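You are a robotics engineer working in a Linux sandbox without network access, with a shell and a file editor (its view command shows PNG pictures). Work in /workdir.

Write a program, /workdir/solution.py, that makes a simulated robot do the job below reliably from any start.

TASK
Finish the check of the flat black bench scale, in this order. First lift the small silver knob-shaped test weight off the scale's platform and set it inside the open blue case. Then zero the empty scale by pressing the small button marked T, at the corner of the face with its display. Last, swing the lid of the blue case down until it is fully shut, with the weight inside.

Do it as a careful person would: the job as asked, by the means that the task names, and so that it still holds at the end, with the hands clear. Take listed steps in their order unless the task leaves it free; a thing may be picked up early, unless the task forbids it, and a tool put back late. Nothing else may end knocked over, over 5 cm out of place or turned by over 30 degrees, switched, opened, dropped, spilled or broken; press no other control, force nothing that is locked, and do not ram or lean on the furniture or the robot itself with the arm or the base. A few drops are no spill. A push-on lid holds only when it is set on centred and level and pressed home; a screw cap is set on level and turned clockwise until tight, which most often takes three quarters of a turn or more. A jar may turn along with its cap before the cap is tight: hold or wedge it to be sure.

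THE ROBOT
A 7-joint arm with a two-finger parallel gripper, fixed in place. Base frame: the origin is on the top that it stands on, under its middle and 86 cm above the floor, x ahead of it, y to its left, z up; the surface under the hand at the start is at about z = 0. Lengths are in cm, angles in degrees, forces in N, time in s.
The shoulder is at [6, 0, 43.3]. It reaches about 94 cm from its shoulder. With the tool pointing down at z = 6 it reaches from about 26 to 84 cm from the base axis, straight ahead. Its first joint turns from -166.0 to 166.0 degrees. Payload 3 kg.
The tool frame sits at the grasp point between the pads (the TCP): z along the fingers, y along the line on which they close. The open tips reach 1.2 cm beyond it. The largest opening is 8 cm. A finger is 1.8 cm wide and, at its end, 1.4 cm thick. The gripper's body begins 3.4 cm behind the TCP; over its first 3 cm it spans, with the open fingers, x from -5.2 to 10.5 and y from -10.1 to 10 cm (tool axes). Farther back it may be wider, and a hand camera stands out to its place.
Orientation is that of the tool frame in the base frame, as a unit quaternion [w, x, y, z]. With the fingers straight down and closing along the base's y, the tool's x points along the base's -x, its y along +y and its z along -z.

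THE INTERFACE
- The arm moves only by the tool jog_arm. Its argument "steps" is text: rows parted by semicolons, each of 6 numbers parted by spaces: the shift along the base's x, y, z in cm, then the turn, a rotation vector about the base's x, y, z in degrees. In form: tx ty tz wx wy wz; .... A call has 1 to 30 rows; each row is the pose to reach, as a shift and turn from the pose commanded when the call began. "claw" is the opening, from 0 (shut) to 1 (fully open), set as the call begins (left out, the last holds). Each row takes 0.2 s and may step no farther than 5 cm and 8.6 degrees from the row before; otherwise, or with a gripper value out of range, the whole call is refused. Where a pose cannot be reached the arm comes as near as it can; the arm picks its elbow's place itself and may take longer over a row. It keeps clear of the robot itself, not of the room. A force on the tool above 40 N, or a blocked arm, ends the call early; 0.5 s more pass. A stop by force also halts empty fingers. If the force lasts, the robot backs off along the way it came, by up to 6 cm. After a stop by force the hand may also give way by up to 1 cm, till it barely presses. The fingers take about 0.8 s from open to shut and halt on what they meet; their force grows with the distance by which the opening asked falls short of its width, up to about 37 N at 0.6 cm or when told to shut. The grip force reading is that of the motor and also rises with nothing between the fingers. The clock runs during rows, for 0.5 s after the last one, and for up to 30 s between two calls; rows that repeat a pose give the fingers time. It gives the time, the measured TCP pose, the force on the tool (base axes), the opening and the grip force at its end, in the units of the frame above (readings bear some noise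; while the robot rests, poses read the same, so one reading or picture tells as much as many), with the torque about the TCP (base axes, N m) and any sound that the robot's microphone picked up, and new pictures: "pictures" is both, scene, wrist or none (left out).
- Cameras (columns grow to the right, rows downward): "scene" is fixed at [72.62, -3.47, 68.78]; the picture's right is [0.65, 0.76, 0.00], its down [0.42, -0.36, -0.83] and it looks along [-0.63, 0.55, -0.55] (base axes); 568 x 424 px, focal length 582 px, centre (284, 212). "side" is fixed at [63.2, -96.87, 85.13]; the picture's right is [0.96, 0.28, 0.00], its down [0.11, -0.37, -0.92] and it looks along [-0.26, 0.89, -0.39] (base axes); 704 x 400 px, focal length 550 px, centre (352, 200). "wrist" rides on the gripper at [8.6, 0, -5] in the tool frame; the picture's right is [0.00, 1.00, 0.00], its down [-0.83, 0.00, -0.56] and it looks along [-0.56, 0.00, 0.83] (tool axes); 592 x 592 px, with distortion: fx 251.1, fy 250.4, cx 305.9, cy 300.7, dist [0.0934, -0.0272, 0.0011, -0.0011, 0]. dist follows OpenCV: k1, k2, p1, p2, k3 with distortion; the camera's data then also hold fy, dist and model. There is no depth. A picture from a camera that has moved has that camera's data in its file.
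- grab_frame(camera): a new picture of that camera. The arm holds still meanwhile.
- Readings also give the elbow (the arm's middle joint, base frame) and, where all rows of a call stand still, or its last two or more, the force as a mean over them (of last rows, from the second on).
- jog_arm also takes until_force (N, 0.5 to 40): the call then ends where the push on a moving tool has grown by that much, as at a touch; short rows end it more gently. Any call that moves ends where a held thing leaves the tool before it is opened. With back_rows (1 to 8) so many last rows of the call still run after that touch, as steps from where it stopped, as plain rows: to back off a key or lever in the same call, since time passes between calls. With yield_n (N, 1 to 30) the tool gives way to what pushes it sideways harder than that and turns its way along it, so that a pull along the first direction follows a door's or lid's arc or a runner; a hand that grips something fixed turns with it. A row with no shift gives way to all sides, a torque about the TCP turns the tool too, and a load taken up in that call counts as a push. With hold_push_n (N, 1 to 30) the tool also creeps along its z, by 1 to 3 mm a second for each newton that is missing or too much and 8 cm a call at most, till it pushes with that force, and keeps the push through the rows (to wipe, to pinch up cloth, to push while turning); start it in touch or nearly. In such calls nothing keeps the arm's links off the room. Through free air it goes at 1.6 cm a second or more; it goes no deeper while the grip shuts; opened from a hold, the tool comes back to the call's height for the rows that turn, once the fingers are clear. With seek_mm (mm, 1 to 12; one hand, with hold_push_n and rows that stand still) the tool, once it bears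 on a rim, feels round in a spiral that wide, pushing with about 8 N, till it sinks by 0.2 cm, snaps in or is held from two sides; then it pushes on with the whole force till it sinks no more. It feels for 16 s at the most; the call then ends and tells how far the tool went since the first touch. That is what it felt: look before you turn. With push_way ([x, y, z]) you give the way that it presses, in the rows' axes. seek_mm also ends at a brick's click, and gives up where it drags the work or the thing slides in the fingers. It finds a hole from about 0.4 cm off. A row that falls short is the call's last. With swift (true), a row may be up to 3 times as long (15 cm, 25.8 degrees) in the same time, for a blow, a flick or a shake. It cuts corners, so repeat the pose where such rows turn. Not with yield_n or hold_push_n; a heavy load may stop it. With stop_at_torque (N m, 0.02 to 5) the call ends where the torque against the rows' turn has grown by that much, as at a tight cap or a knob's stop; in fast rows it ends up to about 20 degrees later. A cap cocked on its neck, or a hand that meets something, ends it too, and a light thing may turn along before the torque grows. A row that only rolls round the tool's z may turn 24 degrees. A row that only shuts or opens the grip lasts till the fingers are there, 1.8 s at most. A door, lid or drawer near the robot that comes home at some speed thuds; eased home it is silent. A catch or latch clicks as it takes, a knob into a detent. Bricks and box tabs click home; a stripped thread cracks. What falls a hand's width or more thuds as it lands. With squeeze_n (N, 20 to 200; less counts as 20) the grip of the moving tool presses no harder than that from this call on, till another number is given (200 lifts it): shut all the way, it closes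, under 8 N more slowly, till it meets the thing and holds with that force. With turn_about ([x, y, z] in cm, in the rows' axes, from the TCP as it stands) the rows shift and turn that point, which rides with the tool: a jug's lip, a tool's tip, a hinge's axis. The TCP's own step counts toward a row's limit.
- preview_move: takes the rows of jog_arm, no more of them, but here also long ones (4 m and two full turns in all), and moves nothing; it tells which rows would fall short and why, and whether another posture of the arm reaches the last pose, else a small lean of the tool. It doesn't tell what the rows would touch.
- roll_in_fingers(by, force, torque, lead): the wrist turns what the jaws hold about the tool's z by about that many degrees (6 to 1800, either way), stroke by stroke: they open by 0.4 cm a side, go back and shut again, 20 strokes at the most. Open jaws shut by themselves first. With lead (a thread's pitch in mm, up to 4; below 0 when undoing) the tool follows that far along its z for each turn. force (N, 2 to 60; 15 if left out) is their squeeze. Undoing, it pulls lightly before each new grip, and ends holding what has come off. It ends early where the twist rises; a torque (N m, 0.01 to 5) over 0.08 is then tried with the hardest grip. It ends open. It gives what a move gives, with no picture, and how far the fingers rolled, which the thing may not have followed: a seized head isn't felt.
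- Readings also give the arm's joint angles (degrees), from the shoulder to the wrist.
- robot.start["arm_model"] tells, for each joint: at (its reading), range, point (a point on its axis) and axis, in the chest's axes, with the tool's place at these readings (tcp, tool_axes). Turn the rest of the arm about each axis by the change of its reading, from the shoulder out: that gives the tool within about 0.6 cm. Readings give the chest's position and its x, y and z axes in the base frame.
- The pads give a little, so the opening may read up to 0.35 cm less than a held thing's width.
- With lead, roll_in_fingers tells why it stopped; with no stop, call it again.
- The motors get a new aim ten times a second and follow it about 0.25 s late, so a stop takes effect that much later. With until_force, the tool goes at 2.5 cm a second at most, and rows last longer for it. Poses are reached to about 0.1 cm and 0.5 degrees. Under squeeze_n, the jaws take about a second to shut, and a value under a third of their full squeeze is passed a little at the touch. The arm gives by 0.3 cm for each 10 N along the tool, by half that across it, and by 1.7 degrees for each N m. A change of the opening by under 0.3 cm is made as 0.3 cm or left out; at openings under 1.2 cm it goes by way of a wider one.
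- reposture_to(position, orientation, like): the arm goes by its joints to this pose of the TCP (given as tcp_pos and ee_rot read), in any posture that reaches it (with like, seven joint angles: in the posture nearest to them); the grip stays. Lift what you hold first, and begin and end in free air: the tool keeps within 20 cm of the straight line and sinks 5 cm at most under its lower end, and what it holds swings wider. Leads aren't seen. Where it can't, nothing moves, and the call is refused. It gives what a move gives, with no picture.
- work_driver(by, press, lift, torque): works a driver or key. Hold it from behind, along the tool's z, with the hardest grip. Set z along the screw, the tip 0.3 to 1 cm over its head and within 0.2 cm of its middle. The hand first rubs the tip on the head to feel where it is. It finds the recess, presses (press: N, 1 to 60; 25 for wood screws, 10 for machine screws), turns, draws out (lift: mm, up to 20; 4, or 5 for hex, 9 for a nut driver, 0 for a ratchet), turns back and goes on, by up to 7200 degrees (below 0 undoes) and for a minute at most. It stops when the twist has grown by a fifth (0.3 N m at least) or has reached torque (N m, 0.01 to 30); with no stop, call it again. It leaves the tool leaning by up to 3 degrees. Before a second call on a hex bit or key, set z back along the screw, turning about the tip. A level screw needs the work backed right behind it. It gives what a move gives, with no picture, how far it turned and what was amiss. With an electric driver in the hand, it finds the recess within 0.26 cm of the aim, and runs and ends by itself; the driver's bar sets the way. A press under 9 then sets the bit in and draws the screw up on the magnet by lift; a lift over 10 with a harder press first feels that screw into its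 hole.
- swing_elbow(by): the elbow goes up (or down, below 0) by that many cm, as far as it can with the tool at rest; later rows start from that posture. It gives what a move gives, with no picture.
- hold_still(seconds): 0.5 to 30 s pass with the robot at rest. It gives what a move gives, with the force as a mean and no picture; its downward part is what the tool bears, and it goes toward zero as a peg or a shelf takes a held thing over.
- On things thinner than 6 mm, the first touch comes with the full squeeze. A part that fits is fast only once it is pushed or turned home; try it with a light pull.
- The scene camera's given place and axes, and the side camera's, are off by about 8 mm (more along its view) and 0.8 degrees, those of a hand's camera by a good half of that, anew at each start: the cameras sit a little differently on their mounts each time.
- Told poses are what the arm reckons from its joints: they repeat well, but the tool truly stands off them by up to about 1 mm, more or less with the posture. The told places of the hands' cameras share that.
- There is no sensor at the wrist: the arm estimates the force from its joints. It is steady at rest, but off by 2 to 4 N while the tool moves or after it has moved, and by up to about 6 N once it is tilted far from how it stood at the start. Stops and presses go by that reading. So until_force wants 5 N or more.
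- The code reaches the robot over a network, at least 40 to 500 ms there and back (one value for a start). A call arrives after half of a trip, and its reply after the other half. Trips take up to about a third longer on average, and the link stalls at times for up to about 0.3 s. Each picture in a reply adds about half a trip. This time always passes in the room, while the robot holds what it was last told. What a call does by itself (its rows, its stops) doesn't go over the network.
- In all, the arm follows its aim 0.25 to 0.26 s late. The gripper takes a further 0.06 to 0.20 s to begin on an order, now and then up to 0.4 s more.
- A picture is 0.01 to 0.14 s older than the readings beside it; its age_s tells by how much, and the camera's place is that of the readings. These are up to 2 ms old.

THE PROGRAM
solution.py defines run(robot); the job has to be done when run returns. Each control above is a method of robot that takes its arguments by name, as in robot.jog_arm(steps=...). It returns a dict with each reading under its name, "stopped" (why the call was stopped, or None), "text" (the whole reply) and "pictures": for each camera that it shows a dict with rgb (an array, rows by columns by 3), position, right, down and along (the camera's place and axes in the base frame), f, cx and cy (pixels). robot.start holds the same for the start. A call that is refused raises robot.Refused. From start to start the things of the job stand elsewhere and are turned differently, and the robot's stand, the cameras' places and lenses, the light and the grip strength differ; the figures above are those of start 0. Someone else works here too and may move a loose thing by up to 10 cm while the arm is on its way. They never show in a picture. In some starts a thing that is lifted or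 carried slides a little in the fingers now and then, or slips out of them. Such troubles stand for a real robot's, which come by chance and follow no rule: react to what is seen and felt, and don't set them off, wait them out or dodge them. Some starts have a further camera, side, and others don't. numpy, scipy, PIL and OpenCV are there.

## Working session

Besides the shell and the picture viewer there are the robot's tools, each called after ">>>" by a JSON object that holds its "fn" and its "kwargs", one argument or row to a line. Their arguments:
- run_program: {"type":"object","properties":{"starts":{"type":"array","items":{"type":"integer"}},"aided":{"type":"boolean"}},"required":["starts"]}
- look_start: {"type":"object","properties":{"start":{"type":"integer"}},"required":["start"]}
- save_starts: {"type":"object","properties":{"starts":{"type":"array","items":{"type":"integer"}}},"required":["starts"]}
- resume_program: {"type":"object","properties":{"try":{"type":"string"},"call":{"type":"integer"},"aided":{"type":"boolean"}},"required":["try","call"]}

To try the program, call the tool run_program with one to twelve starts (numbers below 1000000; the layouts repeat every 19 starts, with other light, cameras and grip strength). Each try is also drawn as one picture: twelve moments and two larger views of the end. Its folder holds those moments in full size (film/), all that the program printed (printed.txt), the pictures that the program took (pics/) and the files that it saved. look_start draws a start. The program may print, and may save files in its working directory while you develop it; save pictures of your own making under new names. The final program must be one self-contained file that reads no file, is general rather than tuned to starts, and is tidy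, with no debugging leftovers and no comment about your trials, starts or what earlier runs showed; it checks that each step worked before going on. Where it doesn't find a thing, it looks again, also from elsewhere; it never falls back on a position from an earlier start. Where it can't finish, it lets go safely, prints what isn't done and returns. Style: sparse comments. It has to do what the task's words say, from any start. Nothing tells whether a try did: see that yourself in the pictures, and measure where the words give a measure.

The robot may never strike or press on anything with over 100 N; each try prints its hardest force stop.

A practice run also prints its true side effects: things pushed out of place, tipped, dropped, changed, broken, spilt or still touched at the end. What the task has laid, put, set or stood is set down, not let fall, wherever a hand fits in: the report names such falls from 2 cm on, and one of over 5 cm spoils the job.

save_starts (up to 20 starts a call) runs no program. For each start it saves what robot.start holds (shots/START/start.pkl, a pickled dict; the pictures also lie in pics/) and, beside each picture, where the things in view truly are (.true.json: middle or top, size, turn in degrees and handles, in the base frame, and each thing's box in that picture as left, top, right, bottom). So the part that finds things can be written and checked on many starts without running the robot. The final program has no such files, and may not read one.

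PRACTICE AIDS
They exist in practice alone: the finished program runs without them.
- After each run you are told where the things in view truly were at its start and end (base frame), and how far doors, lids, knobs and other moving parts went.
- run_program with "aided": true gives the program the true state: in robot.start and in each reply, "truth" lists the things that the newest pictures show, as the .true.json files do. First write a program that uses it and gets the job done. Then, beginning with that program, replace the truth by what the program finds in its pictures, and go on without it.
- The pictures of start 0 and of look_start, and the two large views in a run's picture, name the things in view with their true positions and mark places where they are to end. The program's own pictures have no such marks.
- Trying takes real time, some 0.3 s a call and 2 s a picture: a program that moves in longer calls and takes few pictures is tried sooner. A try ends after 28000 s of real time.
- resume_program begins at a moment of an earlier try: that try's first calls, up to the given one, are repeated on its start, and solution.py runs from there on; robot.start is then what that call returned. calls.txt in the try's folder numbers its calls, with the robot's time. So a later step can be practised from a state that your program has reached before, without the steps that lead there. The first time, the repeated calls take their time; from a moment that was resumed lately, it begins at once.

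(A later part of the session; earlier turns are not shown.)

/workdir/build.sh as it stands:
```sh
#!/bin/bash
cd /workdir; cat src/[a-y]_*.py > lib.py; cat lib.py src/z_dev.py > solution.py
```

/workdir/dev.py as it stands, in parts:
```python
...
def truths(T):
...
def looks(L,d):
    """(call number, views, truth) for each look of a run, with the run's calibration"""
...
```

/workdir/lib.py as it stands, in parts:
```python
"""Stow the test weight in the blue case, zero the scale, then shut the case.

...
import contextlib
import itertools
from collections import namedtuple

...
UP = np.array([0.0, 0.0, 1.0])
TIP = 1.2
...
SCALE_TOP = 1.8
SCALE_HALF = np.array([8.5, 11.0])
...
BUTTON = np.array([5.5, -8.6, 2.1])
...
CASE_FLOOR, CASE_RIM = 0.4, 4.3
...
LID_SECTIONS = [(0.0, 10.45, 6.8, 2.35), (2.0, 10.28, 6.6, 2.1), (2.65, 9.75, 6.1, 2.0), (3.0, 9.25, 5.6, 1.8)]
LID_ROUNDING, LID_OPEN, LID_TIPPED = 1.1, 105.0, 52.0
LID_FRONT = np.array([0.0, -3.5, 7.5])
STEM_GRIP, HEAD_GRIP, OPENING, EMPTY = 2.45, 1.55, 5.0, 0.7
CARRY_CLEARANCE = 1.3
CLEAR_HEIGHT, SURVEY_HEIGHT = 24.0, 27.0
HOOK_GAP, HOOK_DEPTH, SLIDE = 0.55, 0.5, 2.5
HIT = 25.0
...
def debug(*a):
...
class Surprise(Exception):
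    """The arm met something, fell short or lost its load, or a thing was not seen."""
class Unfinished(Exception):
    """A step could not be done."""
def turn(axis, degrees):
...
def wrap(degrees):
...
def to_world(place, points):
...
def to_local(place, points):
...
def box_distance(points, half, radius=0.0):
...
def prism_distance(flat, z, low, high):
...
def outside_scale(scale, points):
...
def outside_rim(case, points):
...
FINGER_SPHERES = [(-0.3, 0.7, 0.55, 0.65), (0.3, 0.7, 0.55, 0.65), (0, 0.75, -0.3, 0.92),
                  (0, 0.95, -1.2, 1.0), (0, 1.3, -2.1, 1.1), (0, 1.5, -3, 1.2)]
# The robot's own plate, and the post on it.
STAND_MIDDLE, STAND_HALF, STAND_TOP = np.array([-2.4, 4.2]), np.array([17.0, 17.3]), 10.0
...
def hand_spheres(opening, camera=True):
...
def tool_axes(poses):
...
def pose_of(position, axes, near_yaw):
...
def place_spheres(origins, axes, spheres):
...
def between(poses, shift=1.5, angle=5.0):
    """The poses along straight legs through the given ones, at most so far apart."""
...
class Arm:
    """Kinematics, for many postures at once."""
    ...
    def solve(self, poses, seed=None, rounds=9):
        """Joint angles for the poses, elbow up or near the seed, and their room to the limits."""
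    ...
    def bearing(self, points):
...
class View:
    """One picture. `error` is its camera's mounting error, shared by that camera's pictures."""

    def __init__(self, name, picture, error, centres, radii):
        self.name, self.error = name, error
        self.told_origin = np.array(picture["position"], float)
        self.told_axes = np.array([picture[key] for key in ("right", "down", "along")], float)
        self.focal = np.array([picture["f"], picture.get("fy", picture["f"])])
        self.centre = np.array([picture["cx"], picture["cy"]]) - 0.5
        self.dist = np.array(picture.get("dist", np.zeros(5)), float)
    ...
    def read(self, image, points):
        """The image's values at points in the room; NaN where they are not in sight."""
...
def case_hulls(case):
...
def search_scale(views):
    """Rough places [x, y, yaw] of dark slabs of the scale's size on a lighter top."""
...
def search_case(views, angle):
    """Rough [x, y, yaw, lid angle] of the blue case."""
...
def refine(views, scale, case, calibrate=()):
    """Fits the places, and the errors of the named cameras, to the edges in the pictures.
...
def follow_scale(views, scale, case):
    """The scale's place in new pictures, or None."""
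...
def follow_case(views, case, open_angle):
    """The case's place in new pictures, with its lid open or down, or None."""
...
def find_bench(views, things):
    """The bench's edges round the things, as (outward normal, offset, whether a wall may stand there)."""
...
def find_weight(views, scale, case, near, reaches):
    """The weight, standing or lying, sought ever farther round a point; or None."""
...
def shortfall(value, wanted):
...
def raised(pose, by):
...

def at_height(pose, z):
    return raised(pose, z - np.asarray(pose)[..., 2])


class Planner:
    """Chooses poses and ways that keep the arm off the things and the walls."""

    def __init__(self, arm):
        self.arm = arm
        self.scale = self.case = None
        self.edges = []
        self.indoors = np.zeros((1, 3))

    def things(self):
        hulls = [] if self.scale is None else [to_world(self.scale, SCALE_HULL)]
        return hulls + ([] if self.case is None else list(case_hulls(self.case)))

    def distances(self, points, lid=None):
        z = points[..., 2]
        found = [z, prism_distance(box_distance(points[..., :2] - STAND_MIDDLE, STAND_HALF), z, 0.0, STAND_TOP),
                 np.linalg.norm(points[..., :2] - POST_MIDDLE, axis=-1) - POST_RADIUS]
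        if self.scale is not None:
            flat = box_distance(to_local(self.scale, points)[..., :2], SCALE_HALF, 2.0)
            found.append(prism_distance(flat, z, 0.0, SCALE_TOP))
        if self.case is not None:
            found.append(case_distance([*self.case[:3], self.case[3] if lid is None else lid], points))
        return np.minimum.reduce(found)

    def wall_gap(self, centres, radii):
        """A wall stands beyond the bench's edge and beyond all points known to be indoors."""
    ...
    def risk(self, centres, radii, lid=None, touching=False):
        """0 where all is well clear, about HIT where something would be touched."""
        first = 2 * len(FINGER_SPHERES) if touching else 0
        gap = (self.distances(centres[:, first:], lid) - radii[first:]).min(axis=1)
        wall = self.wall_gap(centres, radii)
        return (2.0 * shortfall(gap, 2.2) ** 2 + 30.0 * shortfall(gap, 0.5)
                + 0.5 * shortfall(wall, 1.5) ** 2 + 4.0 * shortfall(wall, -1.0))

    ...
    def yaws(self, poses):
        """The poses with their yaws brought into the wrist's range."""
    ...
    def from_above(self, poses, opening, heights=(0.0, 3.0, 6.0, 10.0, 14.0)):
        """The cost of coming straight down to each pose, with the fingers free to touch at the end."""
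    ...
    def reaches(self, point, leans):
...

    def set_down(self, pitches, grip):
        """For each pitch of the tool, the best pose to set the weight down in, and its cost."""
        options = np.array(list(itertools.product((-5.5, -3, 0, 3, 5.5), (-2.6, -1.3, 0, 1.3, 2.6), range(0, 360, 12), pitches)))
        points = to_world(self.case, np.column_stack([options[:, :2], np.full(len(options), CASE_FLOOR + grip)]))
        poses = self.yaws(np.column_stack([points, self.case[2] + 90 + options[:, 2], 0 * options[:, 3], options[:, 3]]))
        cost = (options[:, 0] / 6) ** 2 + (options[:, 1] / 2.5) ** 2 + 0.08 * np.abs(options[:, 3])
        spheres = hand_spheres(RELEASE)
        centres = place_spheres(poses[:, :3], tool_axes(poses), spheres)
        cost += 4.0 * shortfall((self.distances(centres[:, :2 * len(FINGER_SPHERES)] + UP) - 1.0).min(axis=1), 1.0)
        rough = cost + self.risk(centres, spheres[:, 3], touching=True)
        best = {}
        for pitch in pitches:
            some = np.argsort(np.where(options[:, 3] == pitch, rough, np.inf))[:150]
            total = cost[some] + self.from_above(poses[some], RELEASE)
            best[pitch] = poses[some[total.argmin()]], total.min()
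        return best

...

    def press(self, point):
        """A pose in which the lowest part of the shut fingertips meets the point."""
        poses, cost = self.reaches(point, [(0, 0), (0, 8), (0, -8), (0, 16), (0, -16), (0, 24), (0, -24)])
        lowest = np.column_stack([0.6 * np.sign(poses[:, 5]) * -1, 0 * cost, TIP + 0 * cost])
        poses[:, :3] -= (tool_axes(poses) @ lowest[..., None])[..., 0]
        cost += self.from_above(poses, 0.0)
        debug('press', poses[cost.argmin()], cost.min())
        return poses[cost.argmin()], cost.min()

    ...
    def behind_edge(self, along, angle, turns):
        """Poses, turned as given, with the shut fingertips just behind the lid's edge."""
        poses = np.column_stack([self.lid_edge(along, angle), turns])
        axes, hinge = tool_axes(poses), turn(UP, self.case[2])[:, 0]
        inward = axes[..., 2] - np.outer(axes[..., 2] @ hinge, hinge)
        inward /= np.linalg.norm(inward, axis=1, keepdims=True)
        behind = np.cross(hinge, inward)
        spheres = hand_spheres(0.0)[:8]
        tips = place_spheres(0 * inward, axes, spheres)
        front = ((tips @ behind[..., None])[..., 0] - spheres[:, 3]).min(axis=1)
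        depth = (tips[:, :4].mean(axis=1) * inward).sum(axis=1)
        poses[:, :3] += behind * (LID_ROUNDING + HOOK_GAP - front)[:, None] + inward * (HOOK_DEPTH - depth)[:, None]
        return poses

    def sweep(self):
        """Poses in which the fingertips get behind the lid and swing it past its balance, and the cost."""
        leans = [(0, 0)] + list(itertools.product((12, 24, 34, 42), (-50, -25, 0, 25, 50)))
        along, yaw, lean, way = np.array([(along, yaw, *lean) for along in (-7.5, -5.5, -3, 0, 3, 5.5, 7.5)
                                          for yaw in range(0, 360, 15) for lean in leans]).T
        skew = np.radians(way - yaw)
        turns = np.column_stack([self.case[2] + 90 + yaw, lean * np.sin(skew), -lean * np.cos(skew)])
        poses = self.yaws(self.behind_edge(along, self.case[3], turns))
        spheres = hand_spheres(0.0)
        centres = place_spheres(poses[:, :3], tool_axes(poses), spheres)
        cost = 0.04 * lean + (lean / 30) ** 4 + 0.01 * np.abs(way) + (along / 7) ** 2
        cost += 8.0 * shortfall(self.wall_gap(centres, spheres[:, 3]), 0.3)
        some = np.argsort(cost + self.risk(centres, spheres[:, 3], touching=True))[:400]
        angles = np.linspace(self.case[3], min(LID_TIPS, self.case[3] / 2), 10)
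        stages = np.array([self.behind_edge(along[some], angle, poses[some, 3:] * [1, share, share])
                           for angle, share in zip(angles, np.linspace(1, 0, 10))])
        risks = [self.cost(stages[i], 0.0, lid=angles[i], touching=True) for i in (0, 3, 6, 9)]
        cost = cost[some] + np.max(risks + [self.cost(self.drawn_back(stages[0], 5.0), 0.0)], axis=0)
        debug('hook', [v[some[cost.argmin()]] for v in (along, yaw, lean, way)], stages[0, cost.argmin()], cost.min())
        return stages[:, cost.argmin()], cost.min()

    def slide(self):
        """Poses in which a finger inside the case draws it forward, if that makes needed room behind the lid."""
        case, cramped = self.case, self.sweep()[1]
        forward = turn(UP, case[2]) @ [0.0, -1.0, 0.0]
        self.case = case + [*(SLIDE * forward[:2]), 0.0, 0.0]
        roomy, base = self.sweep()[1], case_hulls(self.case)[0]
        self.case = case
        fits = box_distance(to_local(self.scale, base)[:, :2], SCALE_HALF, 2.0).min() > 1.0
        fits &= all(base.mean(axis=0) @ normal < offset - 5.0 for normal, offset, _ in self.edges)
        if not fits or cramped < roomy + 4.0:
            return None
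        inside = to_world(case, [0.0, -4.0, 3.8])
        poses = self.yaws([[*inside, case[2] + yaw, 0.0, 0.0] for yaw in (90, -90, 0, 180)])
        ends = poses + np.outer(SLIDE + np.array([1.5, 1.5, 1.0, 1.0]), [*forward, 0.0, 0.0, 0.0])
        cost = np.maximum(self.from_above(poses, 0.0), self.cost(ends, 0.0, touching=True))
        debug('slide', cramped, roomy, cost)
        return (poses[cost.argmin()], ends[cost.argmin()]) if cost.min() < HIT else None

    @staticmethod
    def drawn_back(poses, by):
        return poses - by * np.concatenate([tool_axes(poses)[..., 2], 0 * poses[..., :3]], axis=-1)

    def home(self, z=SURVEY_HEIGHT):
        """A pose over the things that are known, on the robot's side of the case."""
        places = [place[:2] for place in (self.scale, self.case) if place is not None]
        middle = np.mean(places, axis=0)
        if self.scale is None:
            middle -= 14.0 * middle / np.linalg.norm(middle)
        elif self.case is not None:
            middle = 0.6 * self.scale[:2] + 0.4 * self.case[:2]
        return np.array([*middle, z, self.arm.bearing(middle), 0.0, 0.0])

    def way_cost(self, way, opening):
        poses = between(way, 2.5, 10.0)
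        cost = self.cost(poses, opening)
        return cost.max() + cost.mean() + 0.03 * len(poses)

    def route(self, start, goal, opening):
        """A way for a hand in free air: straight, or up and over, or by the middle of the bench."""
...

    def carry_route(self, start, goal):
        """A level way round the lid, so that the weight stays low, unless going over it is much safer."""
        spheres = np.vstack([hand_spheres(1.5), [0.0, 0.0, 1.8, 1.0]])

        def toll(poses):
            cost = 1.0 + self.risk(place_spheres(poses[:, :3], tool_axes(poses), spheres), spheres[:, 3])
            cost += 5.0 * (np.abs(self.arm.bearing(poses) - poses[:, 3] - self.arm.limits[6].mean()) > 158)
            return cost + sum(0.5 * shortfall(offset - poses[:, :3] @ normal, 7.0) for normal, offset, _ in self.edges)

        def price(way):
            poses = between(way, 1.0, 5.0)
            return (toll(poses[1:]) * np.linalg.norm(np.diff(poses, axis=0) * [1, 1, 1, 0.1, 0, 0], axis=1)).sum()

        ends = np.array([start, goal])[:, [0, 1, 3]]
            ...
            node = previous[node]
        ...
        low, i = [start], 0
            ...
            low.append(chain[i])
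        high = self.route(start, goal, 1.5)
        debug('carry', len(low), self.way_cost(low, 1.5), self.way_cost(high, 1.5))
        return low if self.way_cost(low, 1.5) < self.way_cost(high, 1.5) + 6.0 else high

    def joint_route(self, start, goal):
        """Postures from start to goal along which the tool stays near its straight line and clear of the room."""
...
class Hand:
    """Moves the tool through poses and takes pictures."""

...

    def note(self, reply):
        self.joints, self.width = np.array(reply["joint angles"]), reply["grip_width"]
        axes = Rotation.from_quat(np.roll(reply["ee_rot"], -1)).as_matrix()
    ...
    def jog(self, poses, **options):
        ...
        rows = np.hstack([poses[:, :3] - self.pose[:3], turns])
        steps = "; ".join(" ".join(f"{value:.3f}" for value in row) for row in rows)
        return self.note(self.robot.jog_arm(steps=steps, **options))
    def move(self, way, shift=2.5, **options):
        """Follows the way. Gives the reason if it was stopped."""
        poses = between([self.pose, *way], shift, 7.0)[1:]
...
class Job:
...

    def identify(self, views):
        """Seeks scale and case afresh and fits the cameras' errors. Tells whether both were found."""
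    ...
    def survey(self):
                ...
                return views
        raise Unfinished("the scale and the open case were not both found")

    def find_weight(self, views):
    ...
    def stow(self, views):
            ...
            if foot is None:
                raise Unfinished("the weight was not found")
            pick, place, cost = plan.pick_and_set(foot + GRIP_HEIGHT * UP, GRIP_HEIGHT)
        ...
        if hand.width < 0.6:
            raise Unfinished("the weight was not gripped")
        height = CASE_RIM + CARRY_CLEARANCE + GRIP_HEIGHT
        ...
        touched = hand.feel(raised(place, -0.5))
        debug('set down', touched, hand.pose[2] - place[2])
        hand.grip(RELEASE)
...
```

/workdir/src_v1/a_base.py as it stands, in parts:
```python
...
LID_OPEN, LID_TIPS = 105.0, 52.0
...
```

```bash
cd /workdir && python - <<'E'
def sub(path, old, new, count=1):
    s=open(path).read(); assert old in s, (path, old[:60]); open(path,'w').write(s.replace(old,new,count))
e='src/e_plan.py'
sub(e,'''            flat = box_distance(to_local(self.scale, points)[..., :2], SCALE_HALF, 2.0)
            found.append(prism_distance(flat, z, 0.0, SCALE_TOP))
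''','''            found.append(prism_distance(outside_scale(self.scale, points), z, 0.0, SCALE_TOP))
''')
s=open(e).read()
i,j=s.index('    def set_down(self'),s.index('    def press(self')
s=s[:i]+'''    def finger_cost(self, poses, grip):
        """What it costs if the open fingers have less room at their sides than under their tips."""
        spheres = hand_spheres(OPENING)[:FINGERS]
        gap = (self.distances(place_spheres(poses[:, :3], tool_axes(poses), spheres)) - spheres[:, 3]).min(axis=1)
        return 4.0 * shortfall(gap, grip - TIP) + 150.0 * shortfall(gap, 0.0)

    def set_down(self, grip, pitch):
        """The pose in which to set the weight down in the case, and its cost."""
        along, across, yaw = np.array(list(itertools.product((-5.5, -3, 0, 3, 5.5), (-2.6, -1.3, 0, 1.3, 2.6), range(0, 360, 12)))).T
        points = to_world(self.case, np.column_stack([along, across, np.full_like(yaw, CASE_FLOOR + grip)]))
        poses = self.yaws(np.column_stack([points, self.case[2] + 90 + yaw, 0 * yaw, np.full_like(yaw, pitch)]))
        cost = (along / 6) ** 2 + (across / 2.5) ** 2 + 0.08 * abs(pitch) + self.finger_cost(poses, grip)
        some = np.argsort(cost + self.risk(*hand_at(poses, OPENING), touching=True))[:150]
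        cost = cost[some] + self.from_above(poses[some], OPENING)
        return poses[some[cost.argmin()]], cost.min()

    def pick(self, weight):
        """The pose in which to take the weight, leaning as will suit the case, and its cost."""
        grip = grip_height(weight)
        places = {pitch: self.set_down(grip, pitch) for pitch in (0.0, -8.0, 8.0, 15.0)}
        poses, cost = self.reaches(weight.foot + grip * UP, [(0.0, pitch) for pitch in places])
        if weight.tilt:
            cost += (wrap(2 * (poses[:, 3] - weight.yaw)) / 20) ** 2
        cost += self.from_above(poses, OPENING) + self.finger_cost(poses, grip)
        cost += [places[pose[5]][1] + 0.01 * abs(pose[3] - places[pose[5]][0][3]) for pose in poses]
        debug('pick', poses[cost.argmin()], 'place', places[poses[cost.argmin()][5]], cost.min())
        return poses[cost.argmin()], cost.min()

'''+s[j:]
open(e,'w').write(s)
sub(e,'''def at_height(pose, z):
    return raised(pose, z - np.asarray(pose)[..., 2])
''','''def at_height(pose, z):
    return raised(pose, z - np.asarray(pose)[..., 2])


def drawn_back(poses, by):
    return poses - by * np.concatenate([tool_axes(poses)[..., 2], 0 * poses[..., :3]], axis=-1)


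def hand_at(poses, opening):
    spheres = hand_spheres(opening)
    return place_spheres(poses[:, :3], tool_axes(poses), spheres), spheres[:, 3]


def grip_height(weight):
    return HEAD_GRIP if weight.tilt else STEM_GRIP
''')
sub(e,'''    @staticmethod
    def drawn_back(poses, by):
        return poses - by * np.concatenate([tool_axes(poses)[..., 2], 0 * poses[..., :3]], axis=-1)

''','')
sub(e,'self.drawn_back(','drawn_back(')
sub(e,'first = 2 * len(FINGER_SPHERES) if touching else 0','first = FINGERS if touching else 0')
sub(e,'''        spheres = hand_spheres(OPENING)[:FINGERS]
        gap = (self.distances(place_spheres(poses[:, :3], tool_axes(poses), spheres)) - spheres[:, 3]).min(axis=1)
''','''        centres, radii = hand_at(poses, OPENING)
        gap = (self.distances(centres[:, :FINGERS]) - radii[:FINGERS]).min(axis=1)
''')
sub(e,'''        spheres = hand_spheres(0.0)
        centres = place_spheres(poses[:, :3], tool_axes(poses), spheres)
        cost = 0.04''','''        hand = hand_at(poses, 0.0)
        cost = 0.04''')
sub(e,'self.wall_gap(centres, spheres[:, 3]), 0.3)','self.wall_gap(*hand), 0.3)')
sub(e,'self.risk(centres, spheres[:, 3], touching=True))[:400]','self.risk(*hand, touching=True))[:400]')
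sub(e,'min(LID_TIPS, self.case[3] / 2)','LID_TIPPED')
sub(e,'''        """A pose in which the lowest part of the shut fingertips meets the point."""''','''        """A pose in which the lowest part of the shut fingertips meets the point, and its cost."""''')
sub(e,'0.6 * np.sign(poses[:, 5]) * -1','-0.6 * np.sign(poses[:, 5])')
s=open(e).read()
i,j=s.index('    def slide(self'),s.index('    def home(self')
s=s[:i]+'''    def slide(self, weight):
        """Poses in which a finger inside the case draws it forward, if that makes needed room behind the lid."""
        ahead = copy.copy(self)
        forward = turn(UP, self.case[2]) @ [0.0, -1.0, 0.0]
        ahead.case = self.case + [*(SLIDE * forward[:2]), 0.0, 0.0]
        base = case_hulls(ahead.case)[0]
        fits = outside_scale(self.scale, base).min() > 1.0
        fits &= all(base.mean(axis=0) @ normal < offset - 5.0 for normal, offset, _ in self.edges)
        if not fits or self.sweep()[1] < ahead.sweep()[1] + 4.0:
            return None
        along, yaw, play = np.array([(along, *way) for along in (0.0, -3.0, 3.0)
                                     for way in ((90, 1.5), (-90, 1.5), (0, 1.0), (180, 1.0))]).T
        inside = to_world(self.case, np.outer(along, [1.0, 0.0, 0.0]) + [0.0, -4.0, 3.8])
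        poses = self.yaws(np.column_stack([inside, self.case[2] + yaw, 0 * yaw, 0 * yaw]))
        ends = poses + np.outer(SLIDE + play, [*forward, 0.0, 0.0, 0.0])
        cost = np.maximum(self.from_above(poses, 0.0), self.cost(ends, 0.0, touching=True)) + np.abs(along)
        cost += 30.0 * shortfall(np.linalg.norm((inside - weight.foot)[:, :2], axis=1), 2.9)
        debug('slide', cost)
        return (poses[cost.argmin()], ends[cost.argmin()], ahead.case) if cost.min() < HIT else None

'''+s[j:]
open(e,'w').write(s)
sub(e,'''    def carry_route(self, start, goal):
        """A level way round the lid, so that the weight stays low, unless going over it is much safer."""
        spheres = np.vstack([hand_spheres(1.5), [0.0, 0.0, 1.8, 1.0]])

        def toll(poses):
            cost''','''    def carried(self, poses, grip):
        """The poses at the height at which the weight just clears the scale, or near it the case's rim."""
        under = np.interp(np.abs(outside_rim(self.case, poses[..., :3])), [3.0, 5.0], [CASE_RIM, SCALE_TOP])
        return at_height(poses, under + CARRY_CLEARANCE + grip)

    def carry_route(self, start, goal, grip):
        """A low way round the lid, unless going over it is much safer."""
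        spheres = np.vstack([hand_spheres(1.5), [0.0, 0.0, grip - 1.0, 1.0]])

        def toll(poses):
            poses = self.carried(poses, grip)
            cost''')
sub(e,'''        high = self.route(start, goal, 1.5)
        debug('carry', len(low), self.way_cost(low, 1.5), self.way_cost(high, 1.5))
        return low if self.way_cost(low, 1.5) < self.way_cost(high, 1.5) + 6.0 else high
''','''        low = self.carried(between(low, 1.0, 5.0), grip)
        high = self.route(*(at_height(pose, CASE_RIM + CARRY_CLEARANCE + grip) for pose in (start, goal)), 1.5)
        debug('carry', len(low), self.way_cost(low, 1.5), self.way_cost(high, 1.5))
        return low if self.way_cost(low, 1.5) < self.way_cost(high, 1.5) + 8.0 else high
''')
sub(e,'return cost.max() + cost.mean() + 0.03 * len(poses)','return cost.max() + cost.mean() + 0.012 * span(poses).sum()')
sub(e,'''            return (toll(poses[1:]) * np.linalg.norm(np.diff(poses, axis=0) * [1, 1, 1, 0.1, 0, 0], axis=1)).sum()
''','''            return toll(poses[1:]) @ span(poses)
''')
sub(e,'''def grip_height(weight):''','''def span(poses):
    """The lengths of the steps between poses, with ten degrees of yaw counted as 1 cm."""
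    return np.linalg.norm(np.diff(poses, axis=0) * [1, 1, 1, 0.1, 0, 0], axis=1)


def grip_height(weight):''')
sub('src/b_arm.py','''# The robot's own plate''','''FINGERS = 2 * len(FINGER_SPHERES)
# The robot's own plate''')
sub('src/a_base.py','import itertools\n','import copy\nimport itertools\n')
E
cat > src/f_job.py <<'E'


class Hand:
    """Moves the tool through poses and takes pictures."""

    def __init__(self, robot):
        self.robot, self.arm = robot, Arm(robot.start)
        self.errors = {name: np.zeros(6) for name in robot.start["pictures"]}
        self.clicks = 0
        self.note(robot.start)

    def note(self, reply):
        self.joints, self.width = np.array(reply["joint angles"]), reply["grip_width"]
        axes = Rotation.from_quat(np.roll(reply["ee_rot"], -1)).as_matrix()
        self.pose = pose_of(reply["tcp_pos"], axes, self.arm.bearing(reply["tcp_pos"]) - self.joints[6])
        self.clicks += "click" in str(reply.get("heard"))
        return reply

    def jog(self, poses, **options):
        turns = Rotation.from_matrix(tool_axes(poses) @ tool_axes(self.pose).T).as_rotvec(degrees=True)
        rows = np.hstack([poses[:, :3] - self.pose[:3], turns])
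        steps = "; ".join(" ".join(f"{value:.3f}" for value in row) for row in rows)
        try:
            return self.note(self.robot.jog_arm(steps=steps, **options))
        except self.robot.Refused as refusal:
            raise Surprise(f"a move was refused: {refusal}") from refusal

    def move(self, way, shift=2.5, **options):
        """Follows the way. Gives the reason if it was stopped."""
        poses = between([self.pose, *way], shift, 7.0)[1:]
        for part in np.array_split(poses, (len(poses) + 21) // 22):
            stopped = self.jog(part, **options)["stopped"]
            if stopped:
                return stopped
        return None

    def go(self, way, shift=2.5, **options):
        """Follows a way on which nothing should stop the tool."""
        stopped = self.move(way, shift, **options)
        if stopped or np.linalg.norm(self.pose[:3] - way[-1][:3]) > 1.0:
            raise Surprise(stopped or "the arm fell short")

    def feel(self, goal, force=6.0):
        """Creeps towards the goal until it touches something."""
        self.move([goal], 0.2, until_force=force)

    def grip(self, opening):
        self.jog(np.tile(self.pose, (5, 1)), claw=opening / 8.0, squeeze_n=SQUEEZE)

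    def reposture(self, joints):
        position, axes = (part[0] for part in self.arm.forward(joints)[0][6])
        orientation = np.roll(Rotation.from_matrix(axes).as_quat(), 1)
        with contextlib.suppress(self.robot.Refused):
            reply = self.robot.reposture_to(position=position.tolist(), orientation=orientation.tolist(), like=joints.tolist())
            if self.note(reply)["stopped"]:
                raise Surprise(reply["stopped"])

    def views(self, pictures):
        views = []
        for name, picture in pictures.items():
            centres, radii = self.arm.spheres(self.joints, self.width, camera=name != "wrist")
            views.append(View(name, picture, self.errors.setdefault(name, np.zeros(6)), centres[0], radii))
        return views

    def look(self, side=True):
        pictures = dict(self.jog(np.tile(self.pose, (2, 1)), pictures="both")["pictures"])
        if side and "side" in self.errors:
            pictures.update(self.robot.grab_frame(camera="side")["pictures"])
        return self.views(pictures)


class Job:
    """The steps of the job. Each makes one attempt and tells whether its result has been confirmed."""

    def __init__(self, robot):
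        self.hand = Hand(robot)
        self.plan = Planner(self.hand.arm)
        self.open_angle = LID_OPEN
        self.weight = self.weight_near = self.taken_at = None
        self.views = self.hand.views(robot.start["pictures"])
        self.unsure, self.surveyed, self.surveys = True, False, 0
        self.zeroed, self.misses = False, 0
        self.slid = self.latched = False
        self.identify(self.views)

    def persist(self, step, attempts):
        """Repeats a step until it is confirmed; after a surprise, everything is looked at afresh."""
        trouble = "it could not be confirmed"
        for _ in range(attempts):
            try:
                self.surveyed = self.unsure
                if self.unsure:
                    self.withdraw()
                    self.survey()
                if step():
                    return
            except Surprise as surprise:
                debug('SURPRISE', surprise)
                self.unsure, trouble = True, surprise
        raise Unfinished(trouble)

    def identify(self, views):
        """Seeks scale and case afresh and fits the cameras' errors. Tells whether both are certain."""
        def fitted(scale):
            for error in self.hand.errors.values():
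                error[:] = 0.0
            return refine(views, scale, rough_case, calibrate=self.hand.errors)

        rough_case = search_case(views[-5:], LID_OPEN)
        scale, case, fit = fitted(max(search_scale(views[-5:]) or [None], key=lambda scale: fitted(scale)[2]["scale"]))
        debug('identify', scale, case, fit, self.hand.errors)
        self.plan.scale = scale if fit["scale"] > 0.5 else self.plan.scale
        self.plan.case = case if fit["case"] > 0.35 else self.plan.case
        return fit["scale"] > 0.7 and fit["case"] > 0.6

    def track(self, views, needed):
        """Follows scale and case into new pictures. Tells whether they are where they were."""
        plan, before = self.plan, np.vstack(self.plan.things())
        case = follow_case(views, plan.case, self.open_angle)
        plan.case = plan.case if case is None else case
        scale = follow_scale(views, plan.scale, plan.case)
        plan.scale = plan.scale if scale is None else scale
        for name, place in (("case", case), ("scale", scale)):
            if place is None and name in needed:
                raise Surprise(f"the {name} was not seen")
        return np.linalg.norm(np.vstack(plan.things()) - before, axis=1).max() < 1.5

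    def survey(self):
        """Looks at everything from above and from three sides, each time from another place."""
        hand, plan = self.hand, self.plan
        height, twist = SURVEY_HEIGHT + 2.5 * (self.surveys % 3), (0.0, 20.0, -20.0, 10.0)[self.surveys % 4]
        self.surveys += 1
        home = plan.home(height) if plan.things() else at_height(hand.pose * [1, 1, 1, 0, 0, 0], height + 6.0)
        home[3] = hand.arm.bearing(home) + twist
        if plan.edges:
            self.travel(home, 8.0)
        poses = home + np.outer([60.0, 0.0, -60.0], [0, 0, 0, 1 if hand.pose[3] > home[3] else -1, 0, 0])
        for joints in plan.joint_route(hand.joints, hand.arm.solve(poses[0])[0][0]):
            hand.reposture(joints)
        views = []
        for i, pose in enumerate(poses):
            hand.go([pose], claw=1.0)
            views += hand.look(side=i == len(poses) - 1)
        if plan.edges:
            self.track(views, ("scale", "case"))
        elif self.identify(views):
            plan.edges, plan.indoors = find_bench(views, plan.things()), np.vstack(plan.things())
            self.open_angle, self.weight_near = plan.case[3], plan.scale
            debug('edges', plan.edges)
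        else:
            raise Surprise("the scale and the open case were not both found")
        if plan.case[3]:
            self.weight = find_weight(views, plan.scale, plan.case, self.weight_near, (15.0, 40.0))
        self.unsure = False

    def travel(self, goal, opening):
        self.hand.go(self.plan.route(self.hand.pose, goal, opening)[1:], claw=opening / 8.0)

    def approach(self, pose, opening, needed):
        """Goes to the pose and looks. Tells whether all is still as it was planned."""
        self.travel(pose, opening)
        self.views = self.hand.look()
        return self.track(self.views, () if self.surveyed else (needed,))

    def withdraw(self):
        """Puts back what is still held and draws the hand away."""
        hand = self.hand
        if self.taken_at is not None:
            self.weight_near = hand.pose
            hand.grip(0.0)
            if hand.width > EMPTY:
                grip = grip_height(self.weight)
                hand.move([raised(hand.pose, 1.0)], 1.0)
                hand.move(self.plan.carry_route(hand.pose, self.taken_at, grip), 1.6)
                hand.feel(at_height(hand.pose, grip - 0.5))
                hand.grip(OPENING)
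                self.weight_near = hand.pose
            self.taken_at = None
        if hand.pose[2] < CLEAR_HEIGHT:
            hand.move([drawn_back(hand.pose, 5.0)], 1.0)

    def stow(self):
        plan, known = self.plan, self.weight
        if known is None:
            raise Surprise("the weight was not found")
        if not plan.case[3]:
            raise Unfinished("the lid is down")
        inside = outside_rim(plan.case, known.foot) < -1.0
        if inside and self.surveyed:
            return True
        pose, cost = plan.set_down(STEM_GRIP, 0.0) if inside else plan.pick(known)
        if cost > 2 * HIT:
            raise Surprise("the hand has no room at the weight")
        steady = self.approach(raised(pose, 6.5), OPENING, "case" if inside else "scale")
        self.weight = found = find_weight(self.views, plan.scale, plan.case, known.foot, (13.0,))
        alike = found is not None and np.linalg.norm(found.foot - known.foot) < 1.2 and found.tilt == known.tilt
        if not alike and (found is None or found.score < 0.4):
            raise Surprise("the weight was not seen")
        self.weight_near = found.foot
        if outside_rim(plan.case, found.foot) < -1.0:
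            return True
        if steady and alike and not inside and (not found.tilt or abs(wrap(found.yaw - known.yaw)) < 30):
            self.take(pose + [*(found.foot - known.foot), 0.0, 0.0, 0.0])
            self.set_down()
        return False

    def take(self, pose):
        hand = self.hand
        hand.go([raised(pose, 3.0)], 1.5)
        hand.go([pose], 0.4, until_force=8.0)
        self.zeroed, self.taken_at = False, pose
        hand.grip(0.0)
        debug('width', hand.width)
        if not EMPTY < hand.width < (3.4 if self.weight.tilt else 2.0):
            self.taken_at = None
            hand.grip(OPENING)
            raise Surprise("the weight was not gripped")

    def set_down(self):
        hand, plan, grip = self.hand, self.plan, grip_height(self.weight)
        hand.go([plan.carried(self.taken_at, grip)], 1.0)
        self.track(hand.look(), ())
        steady = False
        for _ in range(3):
            if steady or hand.width < EMPTY:
                break
            place = plan.set_down(grip, self.taken_at[5])[0]
            hand.go(plan.carry_route(hand.pose, place, grip)[1:], 1.6)
            steady = self.track(hand.look(), ())
        if not steady or hand.width < EMPTY:
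            raise Surprise("the weight did not arrive over the case")
        hand.go([raised(place, 1.4)], 0.4, until_force=8.0)
        hand.feel(raised(place, -0.5))
        debug('set down', hand.width, hand.pose[2] - place[2])
        hand.grip(OPENING)
        self.taken_at, self.weight_near = None, place
        self.weight = self.weight._replace(foot=place[:3] - grip * UP)
        hand.go([raised(hand.pose, 6.5)], 1.5)

    def press(self, point, force):
        """Presses on a point. Gives how far above it the fingertips stopped, and whether something clicked."""
        hand, pose = self.hand, self.plan.press(point)[0]
        self.travel(raised(pose, 3.0), 0.0)
        clicks = hand.clicks
        hand.move([raised(pose, 1.0)], 0.4, until_force=8.0)
        hand.feel(raised(pose, -0.4 - 0.03 * force), force)
        height = hand.pose[2] - pose[2]
        hand.go([raised(pose, 5.0)], 1.5)
        debug('pressed', height, hand.clicks - clicks)
        return height, hand.clicks > clicks

    def tare(self):
        plan = self.plan
        if not self.zeroed and self.approach(raised(plan.press(to_world(plan.scale, BUTTON))[0], 6.0), 0.0, "scale"):
            self.zeroed = self.press(to_world(plan.scale, BUTTON), min(6.0 + 3.0 * self.misses, 15.0))[1]
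            if not self.zeroed:
                self.misses += 1
                raise Surprise("the button did not click")
        return self.zeroed

    def make_room(self):
        """Draws the case a little away from a wall that is close behind its lid."""
        hand, plan = self.hand, self.plan
        slide = None if self.slid else plan.slide(self.weight)
        if slide is None:
            return True
        start, end, case = slide
        if not self.approach(raised(start, 5.0), 0.0, "case"):
            return False
        hand.go([start], 0.4, until_force=8.0)
        self.slid = True
        hand.move([end], 0.4, until_force=10.0)
        plan.case, free = case, 0.75 * hand.pose + 0.25 * start
        hand.go([free, raised(free, 6.0)], 1.0)
        self.track(hand.look(), ("case",))
        return True

    def swing_lid(self):
        hand, plan = self.hand, self.plan
        stages, cost = plan.sweep()
        if cost > 2 * HIT:
            raise Surprise("the hand has no room behind the lid")
        if self.approach(drawn_back(stages[0], 5.0), 0.0, "case"):
            stages = plan.sweep()[0]
            self.travel(drawn_back(stages[0], 5.0), 0.0)
            hand.go([stages[0]], 0.4, until_force=7.0)
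            clicks = hand.clicks
            hand.go(stages[1:], 0.8)
            hand.go([raised(hand.pose, 4.0)])
            views = hand.look()
            self.latched = hand.clicks > clicks
            self.track(views, ("case",))

    def shut(self):
        plan = self.plan
        if plan.case[3]:
            if self.weight is None or outside_rim(plan.case, self.weight.foot) > 1.0 and self.surveyed:
                raise Surprise("the weight was not seen in the case")
            if self.make_room():
                self.swing_lid()
            return False
        if not self.approach(raised(plan.press(to_world(plan.case, LID_FRONT))[0], 4.0), 0.0, "case"):
            return False
        height, _ = self.press(to_world(plan.case, LID_FRONT), 6.0 if self.latched else 20.0)
        self.latched = abs(height) < 0.35
        return self.approach(plan.home(), 8.0, "case") and self.latched


def run(robot):
    job = Job(robot)
    # The weight is checked once more before the lid hides it; if it had to be fetched again, so is the zero.
    steps = [(job.stow, "set the weight in the case"), (job.tare, "zero the scale")] * 2 + [(job.shut, "shut the lid")]
    for i, (step, _) in enumerate(steps):
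        try:
            job.persist(step, 10)
        except Unfinished as trouble:
            with contextlib.suppress(Surprise):
                job.withdraw()
                job.travel(job.plan.home(), 8.0) if job.plan.edges else None
            print(f"Not done ({trouble}):", ", ".join(dict.fromkeys(name for _, name in steps[i:])))
            return
E
sed -i 's/^CARRY_CLEARANCE = 1.3/CARRY_CLEARANCE, SQUEEZE = 1.3, 30.0/' src/a_base.py; ./build.sh; python -m pyflakes lib.py 2>/dev/null || python -c "import lib"; cat t_plan.py
```

```text
from dev import *; import lib as L, time, sys
def tg(P,poses,op,lid=None,touching=True):
    q,room=P.arm.solve(np.atleast_2d(poses)); c,r=P.arm.spheres(q,op); f=12 if touching else 0; gap=(P.distances(c[:,f:],lid)-r[f:]).min(); l=L.to_local(P.scale,c)
    return '[gap %.1f wall %.1f room %.0f]'%(gap,min((40.7-l[...,0]-r).min(),(27.3-l[...,1]-r).min()),room.min())
def setup(i):
    s,T=load(i); arm=L.Arm(s); ts,tc=truths(T); P=L.Planner(arm); P.scale,P.case=ts,tc
    R=L.turn(L.UP,ts[2]); c=np.r_[ts[:2],0]
    P.edges=[(R[:,0],R[:,0]@c+35.2,True),(R[:,1],R[:,1]@c+25.1,True),(-R[:,1],-R[:,1]@c+28.5,False)]
    P.indoors=np.vstack(P.things())
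    return s,T,P
def plan(P,k,name):
    t=time.time(); tc=P.case.copy()
    pick,place,c=P.pick_and_set(k,L.GRIP_HEIGHT)
    z=L.CASE_RIM+L.CARRY_CLEARANCE+L.GRIP_HEIGHT
    way=P.carry_route(L.at_height(pick,z),L.at_height(place,z))
    pr,c2=P.press(L.to_world(P.scale,L.BUTTON)); sl=P.slide()
    if sl is not None:
        print('   slide',tg(P,sl[0],0),tg(P,sl[1],0)); P.case=P.case+np.r_[(L.turn(L.UP,tc[2])@[0,-3,0])[:2],0,0]
    S,c3=P.sweep(); h=S[0]; al=L.to_local(P.case,h[:3])[0].round(1)
    sw=[tg(P,S[i],0,a) for i,a in ((0,105),(9,52))]
    print(name,'pick p%.0f'%pick[5],tg(P,pick,6),'place',L.to_local(tc,place[:3])[:2],'%.0f'%L.wrap(place[3]-tc[2]-90),tg(P,place,3.6),'%.0f'%c,'carry',len(way),'z%.0f'%max(w[2] for w in way),tg(P,L.between(way),1.5,touching=False),
      '\n     press p%.0f'%pr[5],tg(P,pr,0),'hook',al,'%.0f'%L.wrap(h[3]-tc[2]-90),h[4:].round(),*sw,'%.0f'%c3,'t%.0f'%(time.time()-t))
if __name__=='__main__':
  for i in map(int,sys.argv[1:]):
    s,T,P=setup(i); plan(P,np.r_[T['cabinet knob']['centre'][:2],1.8+L.GRIP_HEIGHT],i)
    if i in(1,7):
        t=time.time(); q0=np.array(s['joint angles']); Q=P.joint_route(q0,P.arm.solve(P.home()+[0,0,0,75,0,0])[0][0]); Q=np.vstack([q0,Q]); D=np.vstack([np.linspace(a,b,4) for a,b in zip(Q,Q[1:])]); c,r=P.arm.spheres(D,8); l=L.to_local(P.scale,c)
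        print(np.c_[Q,P.arm.forward(Q)[0][6][0]].round(),(l[...,1]+r).max(),(l[0,:,1]+r).max(),time.time()-t)
```

```bash
cd /workdir && python - <<'E'
def sub(path, old, new, count=1):
    s=open(path).read(); assert old in s, (path, old[:60]); open(path,'w').write(s.replace(old,new,count))
f='src/f_job.py'
sub(f,'''            if self.weight is None or outside_rim(plan.case, self.weight.foot) > 1.0 and self.surveyed:
                raise Surprise("the weight was not seen in the case")
''','')
sub(f,'plan.slide(self.weight)','plan.slide(self.weight_near)')
sub(f,'''        return self.approach(plan.home(), 8.0, "case") and self.latched
''','''        return self.approach(plan.home(), 8.0, "case") and self.latched

    def give_up(self):
        with contextlib.suppress(Surprise):
            self.withdraw()
            if self.plan.edges:
                self.travel(self.plan.home(), 8.0)
''')
sub(f,'''            with contextlib.suppress(Surprise):
                job.withdraw()
                job.travel(job.plan.home(), 8.0) if job.plan.edges else None
''','''            job.give_up()
''')
sub('src/e_plan.py','def slide(self, weight):','def slide(self, weight_at):')
sub('src/e_plan.py','np.linalg.norm((inside - weight.foot)[:, :2], axis=1)','np.linalg.norm(inside[:, :2] - weight_at[:2], axis=1)')
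E
./build.sh; cat > t_tr.py <<'E'
from dev import *; import lib as L, sys, time
rng=np.random.default_rng(0); last={}
L.debug=lambda *a: last.__setitem__(a[0],a[-1])
for d in sys.argv[1:]:
    K=looks(L,d); print('==',d); o=[[],[],[],[]]
    for n,V,T in K[4:]:
        ts,tc=truths(T); tc[3]=abs(round(tc[3]))
        for m in (0,1):
            a=rng.uniform(0,7); r=m*rng.uniform(1.5,10); sh=np.array([r*np.cos(a),r*np.sin(a),m*rng.uniform(-15,15)])
            c=L.follow_case(V,tc+np.r_[sh,0],105.); s=L.follow_scale(V,ts+sh,tc)
            e=lambda p,t: '--' if p is None else '' if np.abs((p-t)[:2]).max()<.6 and np.abs(L.wrap(p-t)[2:]).max()<3 else f'WRONG{L.wrap(p-t).round(1)}'
            o[m].append('%.2f%s'%(max(last['case']),e(c,tc))+('s' if tc[3]<1 else '')); o[2+m].append('%.2f%s'%(max(last['scale']),e(s,ts)))
    for nm,x in zip(('case','case moved','scale','scale moved'),o): print('  %12s'%nm,*x)
E
export OMP_NUM_THREADS=1 OPENBLAS_NUM_THREADS=1
(python t_tr.py runs/005_* runs/006_start[0-6] > v/w1.txt 2>&1 & python t_tr.py runs/006_start1? runs/006_start[789] > v/w2.txt 2>&1; wait); cat v/w1.txt v/w2.txt
```

```text
== runs/005_start13
          case 0.71 0.78 0.64 0.72 0.61 0.61 0.71 0.83 0.64s 0.73s
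    case moved 0.71 0.78 0.64 0.73 0.61 0.61 0.71 0.83 0.64s 0.73s
         scale 0.89 0.91 0.90 0.90 0.88 0.85 0.91 0.92 0.90 0.89
   scale moved 0.89 0.91 0.90 0.90 0.88 0.85 0.91 0.92 0.90 0.89
== runs/005_start2
          case 0.81 0.80 0.70 0.69 0.76 0.73 0.79 0.72s 0.78s
    case moved 0.81 0.80 0.70 0.69 0.76 0.73 0.79 0.72s 0.79s
         scale 0.87 0.82 0.85 0.87 0.86 0.86 0.94 0.91 0.91
   scale moved 0.87 0.82 0.85 0.87 0.86 0.86 0.94 0.91 0.91
== runs/006_start0
          case 0.56 0.49 0.50 0.54 0.71 0.64 0.66 0.57s 0.72s
    case moved 0.55 0.49 0.50 0.54 0.71 0.64 0.66 0.57s 0.73s
         scale 0.83 0.89 0.75 0.74 0.85 0.85 0.88 0.92 0.92
   scale moved 0.83 0.89 0.75 0.74 0.83 0.84 0.88 0.92 0.92
== runs/006_start1
          case 0.73 0.79 0.69 0.66 0.64 0.64 0.73 0.74 0.53s 0.67s
    case moved 0.73 0.79 0.69 0.66 0.64 0.64 0.73 0.74 0.53s 0.67s
         scale 0.91 0.89 0.89 0.89 0.77 0.76 0.89 0.94 0.86 0.92
   scale moved 0.91 0.89 0.89 0.89 0.77 0.76 0.89 0.94 0.86 0.91
== runs/006_start3
          case 0.85 0.77 0.68 0.74 0.80 0.82 0.77 0.63s 0.68s
    case moved 0.85 0.77 0.68 0.74 0.80 0.82 0.76 0.63s 0.68s
         scale 0.92 0.89 0.92 0.92 0.92 0.91 0.95 0.95 0.93
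   scale moved 0.92 0.89 0.92 0.92 0.92 0.91 0.95 0.95 0.93
== runs/006_start4
          case 0.50 0.45 0.50 0.48 0.42 0.43 0.57 0.62s 0.75s
    case moved 0.50 0.45 0.50 0.48 0.42 0.42 0.57 0.63s 0.75s
         scale 0.91 0.88 0.91 0.92 0.88 0.88 0.94 0.86 0.92
   scale moved 0.91 0.88 0.91 0.92 0.88 0.89 0.94 0.86 0.92
== runs/006_start5
          case 0.73 0.72 0.39-- 0.47 0.73 0.72 0.55 0.63s 0.74s
    case moved 0.73 0.75 0.39-- 0.49 0.74 0.71 0.55 0.62s 0.74s
         scale 0.84 0.73 0.93 0.93 0.85 0.87 0.96 0.93 0.96
   scale moved 0.84 0.73 0.93 0.93 0.85 0.87 0.96 0.93 0.96
== runs/006_start6
          case 0.71 0.67 0.65 0.66 0.60 0.59 0.74 0.67s 0.65s
    case moved 0.71 0.67 0.65 0.66 0.60 0.59 0.74 0.67s 0.65s
         scale 0.89 0.86 0.90 0.90 0.88 0.87 0.94 0.93 0.93
   scale moved 0.89 0.86 0.90 0.90 0.88 0.88 0.94 0.93 0.93
== runs/006_start10
          case 0.81 0.82 0.81 0.80 0.78 0.77 0.77 0.74s 0.75s
    case moved 0.81 0.82 0.81 0.80 0.78 0.77 0.77 0.74s 0.76s
         scale 0.93 0.93 0.92 0.92 0.84 0.84 0.93 0.92 0.91
   scale moved 0.93 0.93 0.92 0.92 0.84 0.84 0.93 0.92 0.91
== runs/006_start11
          case 0.60 0.60 0.57 0.64 0.66 0.67 0.68 0.64s 0.64s
    case moved 0.60 0.60 0.57 0.64 0.65 0.67 0.69 0.64s 0.64s
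         scale 0.91 0.93 0.83 0.91 0.90 0.90 0.92 0.89 0.90
   scale moved 0.91 0.93 0.83 0.91 0.90 0.90 0.92 0.31-- 0.90
== runs/006_start12
          case 0.70 0.71 0.64 0.70 0.72 0.71 0.69 0.75s 0.76s
    case moved 0.70 0.71 0.64 0.70 0.72 0.71 0.69 0.75s 0.76s
         scale 0.92 0.92 0.92 0.92 0.91 0.92 0.93 0.78 0.79
   scale moved 0.93 0.92 0.92 0.92 0.92 0.92 0.93 0.78 0.79
== runs/006_start7
          case 0.67 0.68 0.67 0.69 0.68 0.66 0.66 0.71 0.58s 0.61s
    case moved 0.67 0.68 0.67 0.69 0.68 0.66 0.66 0.71 0.58s 0.62s
         scale 0.78 0.88 0.92 0.92 0.79 0.81 0.89 0.95 0.90 0.71
   scale moved 0.78 0.88 0.92 0.92 0.80 0.81 0.89 0.95 0.90 0.71
== runs/006_start8
          case 0.58 0.53 0.42 0.45 0.48 0.49 0.65 0.48s 0.65s
    case moved 0.58 0.52 0.42 0.45 0.48 0.49 0.65 0.48s 0.65s
         scale 0.88 0.84 0.90 0.90 0.83 0.84 0.95 0.90 0.92
   scale moved 0.88 0.84 0.90 0.90 0.83 0.85 0.95 0.90 0.92
== runs/006_start9
          case 0.72 0.60 0.65 0.66 0.68 0.71 0.71 0.79 0.64s 0.80s
    case moved 0.73 0.60 0.65 0.66 0.68 0.71 0.71 0.79 0.62s 0.80s
         scale 0.90 0.87 0.90 0.90 0.88 0.88 0.91 0.95 0.90 0.93
   scale moved 0.90 0.87 0.90 0.90 0.88 0.88 0.91 0.95 0.90 0.93
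```

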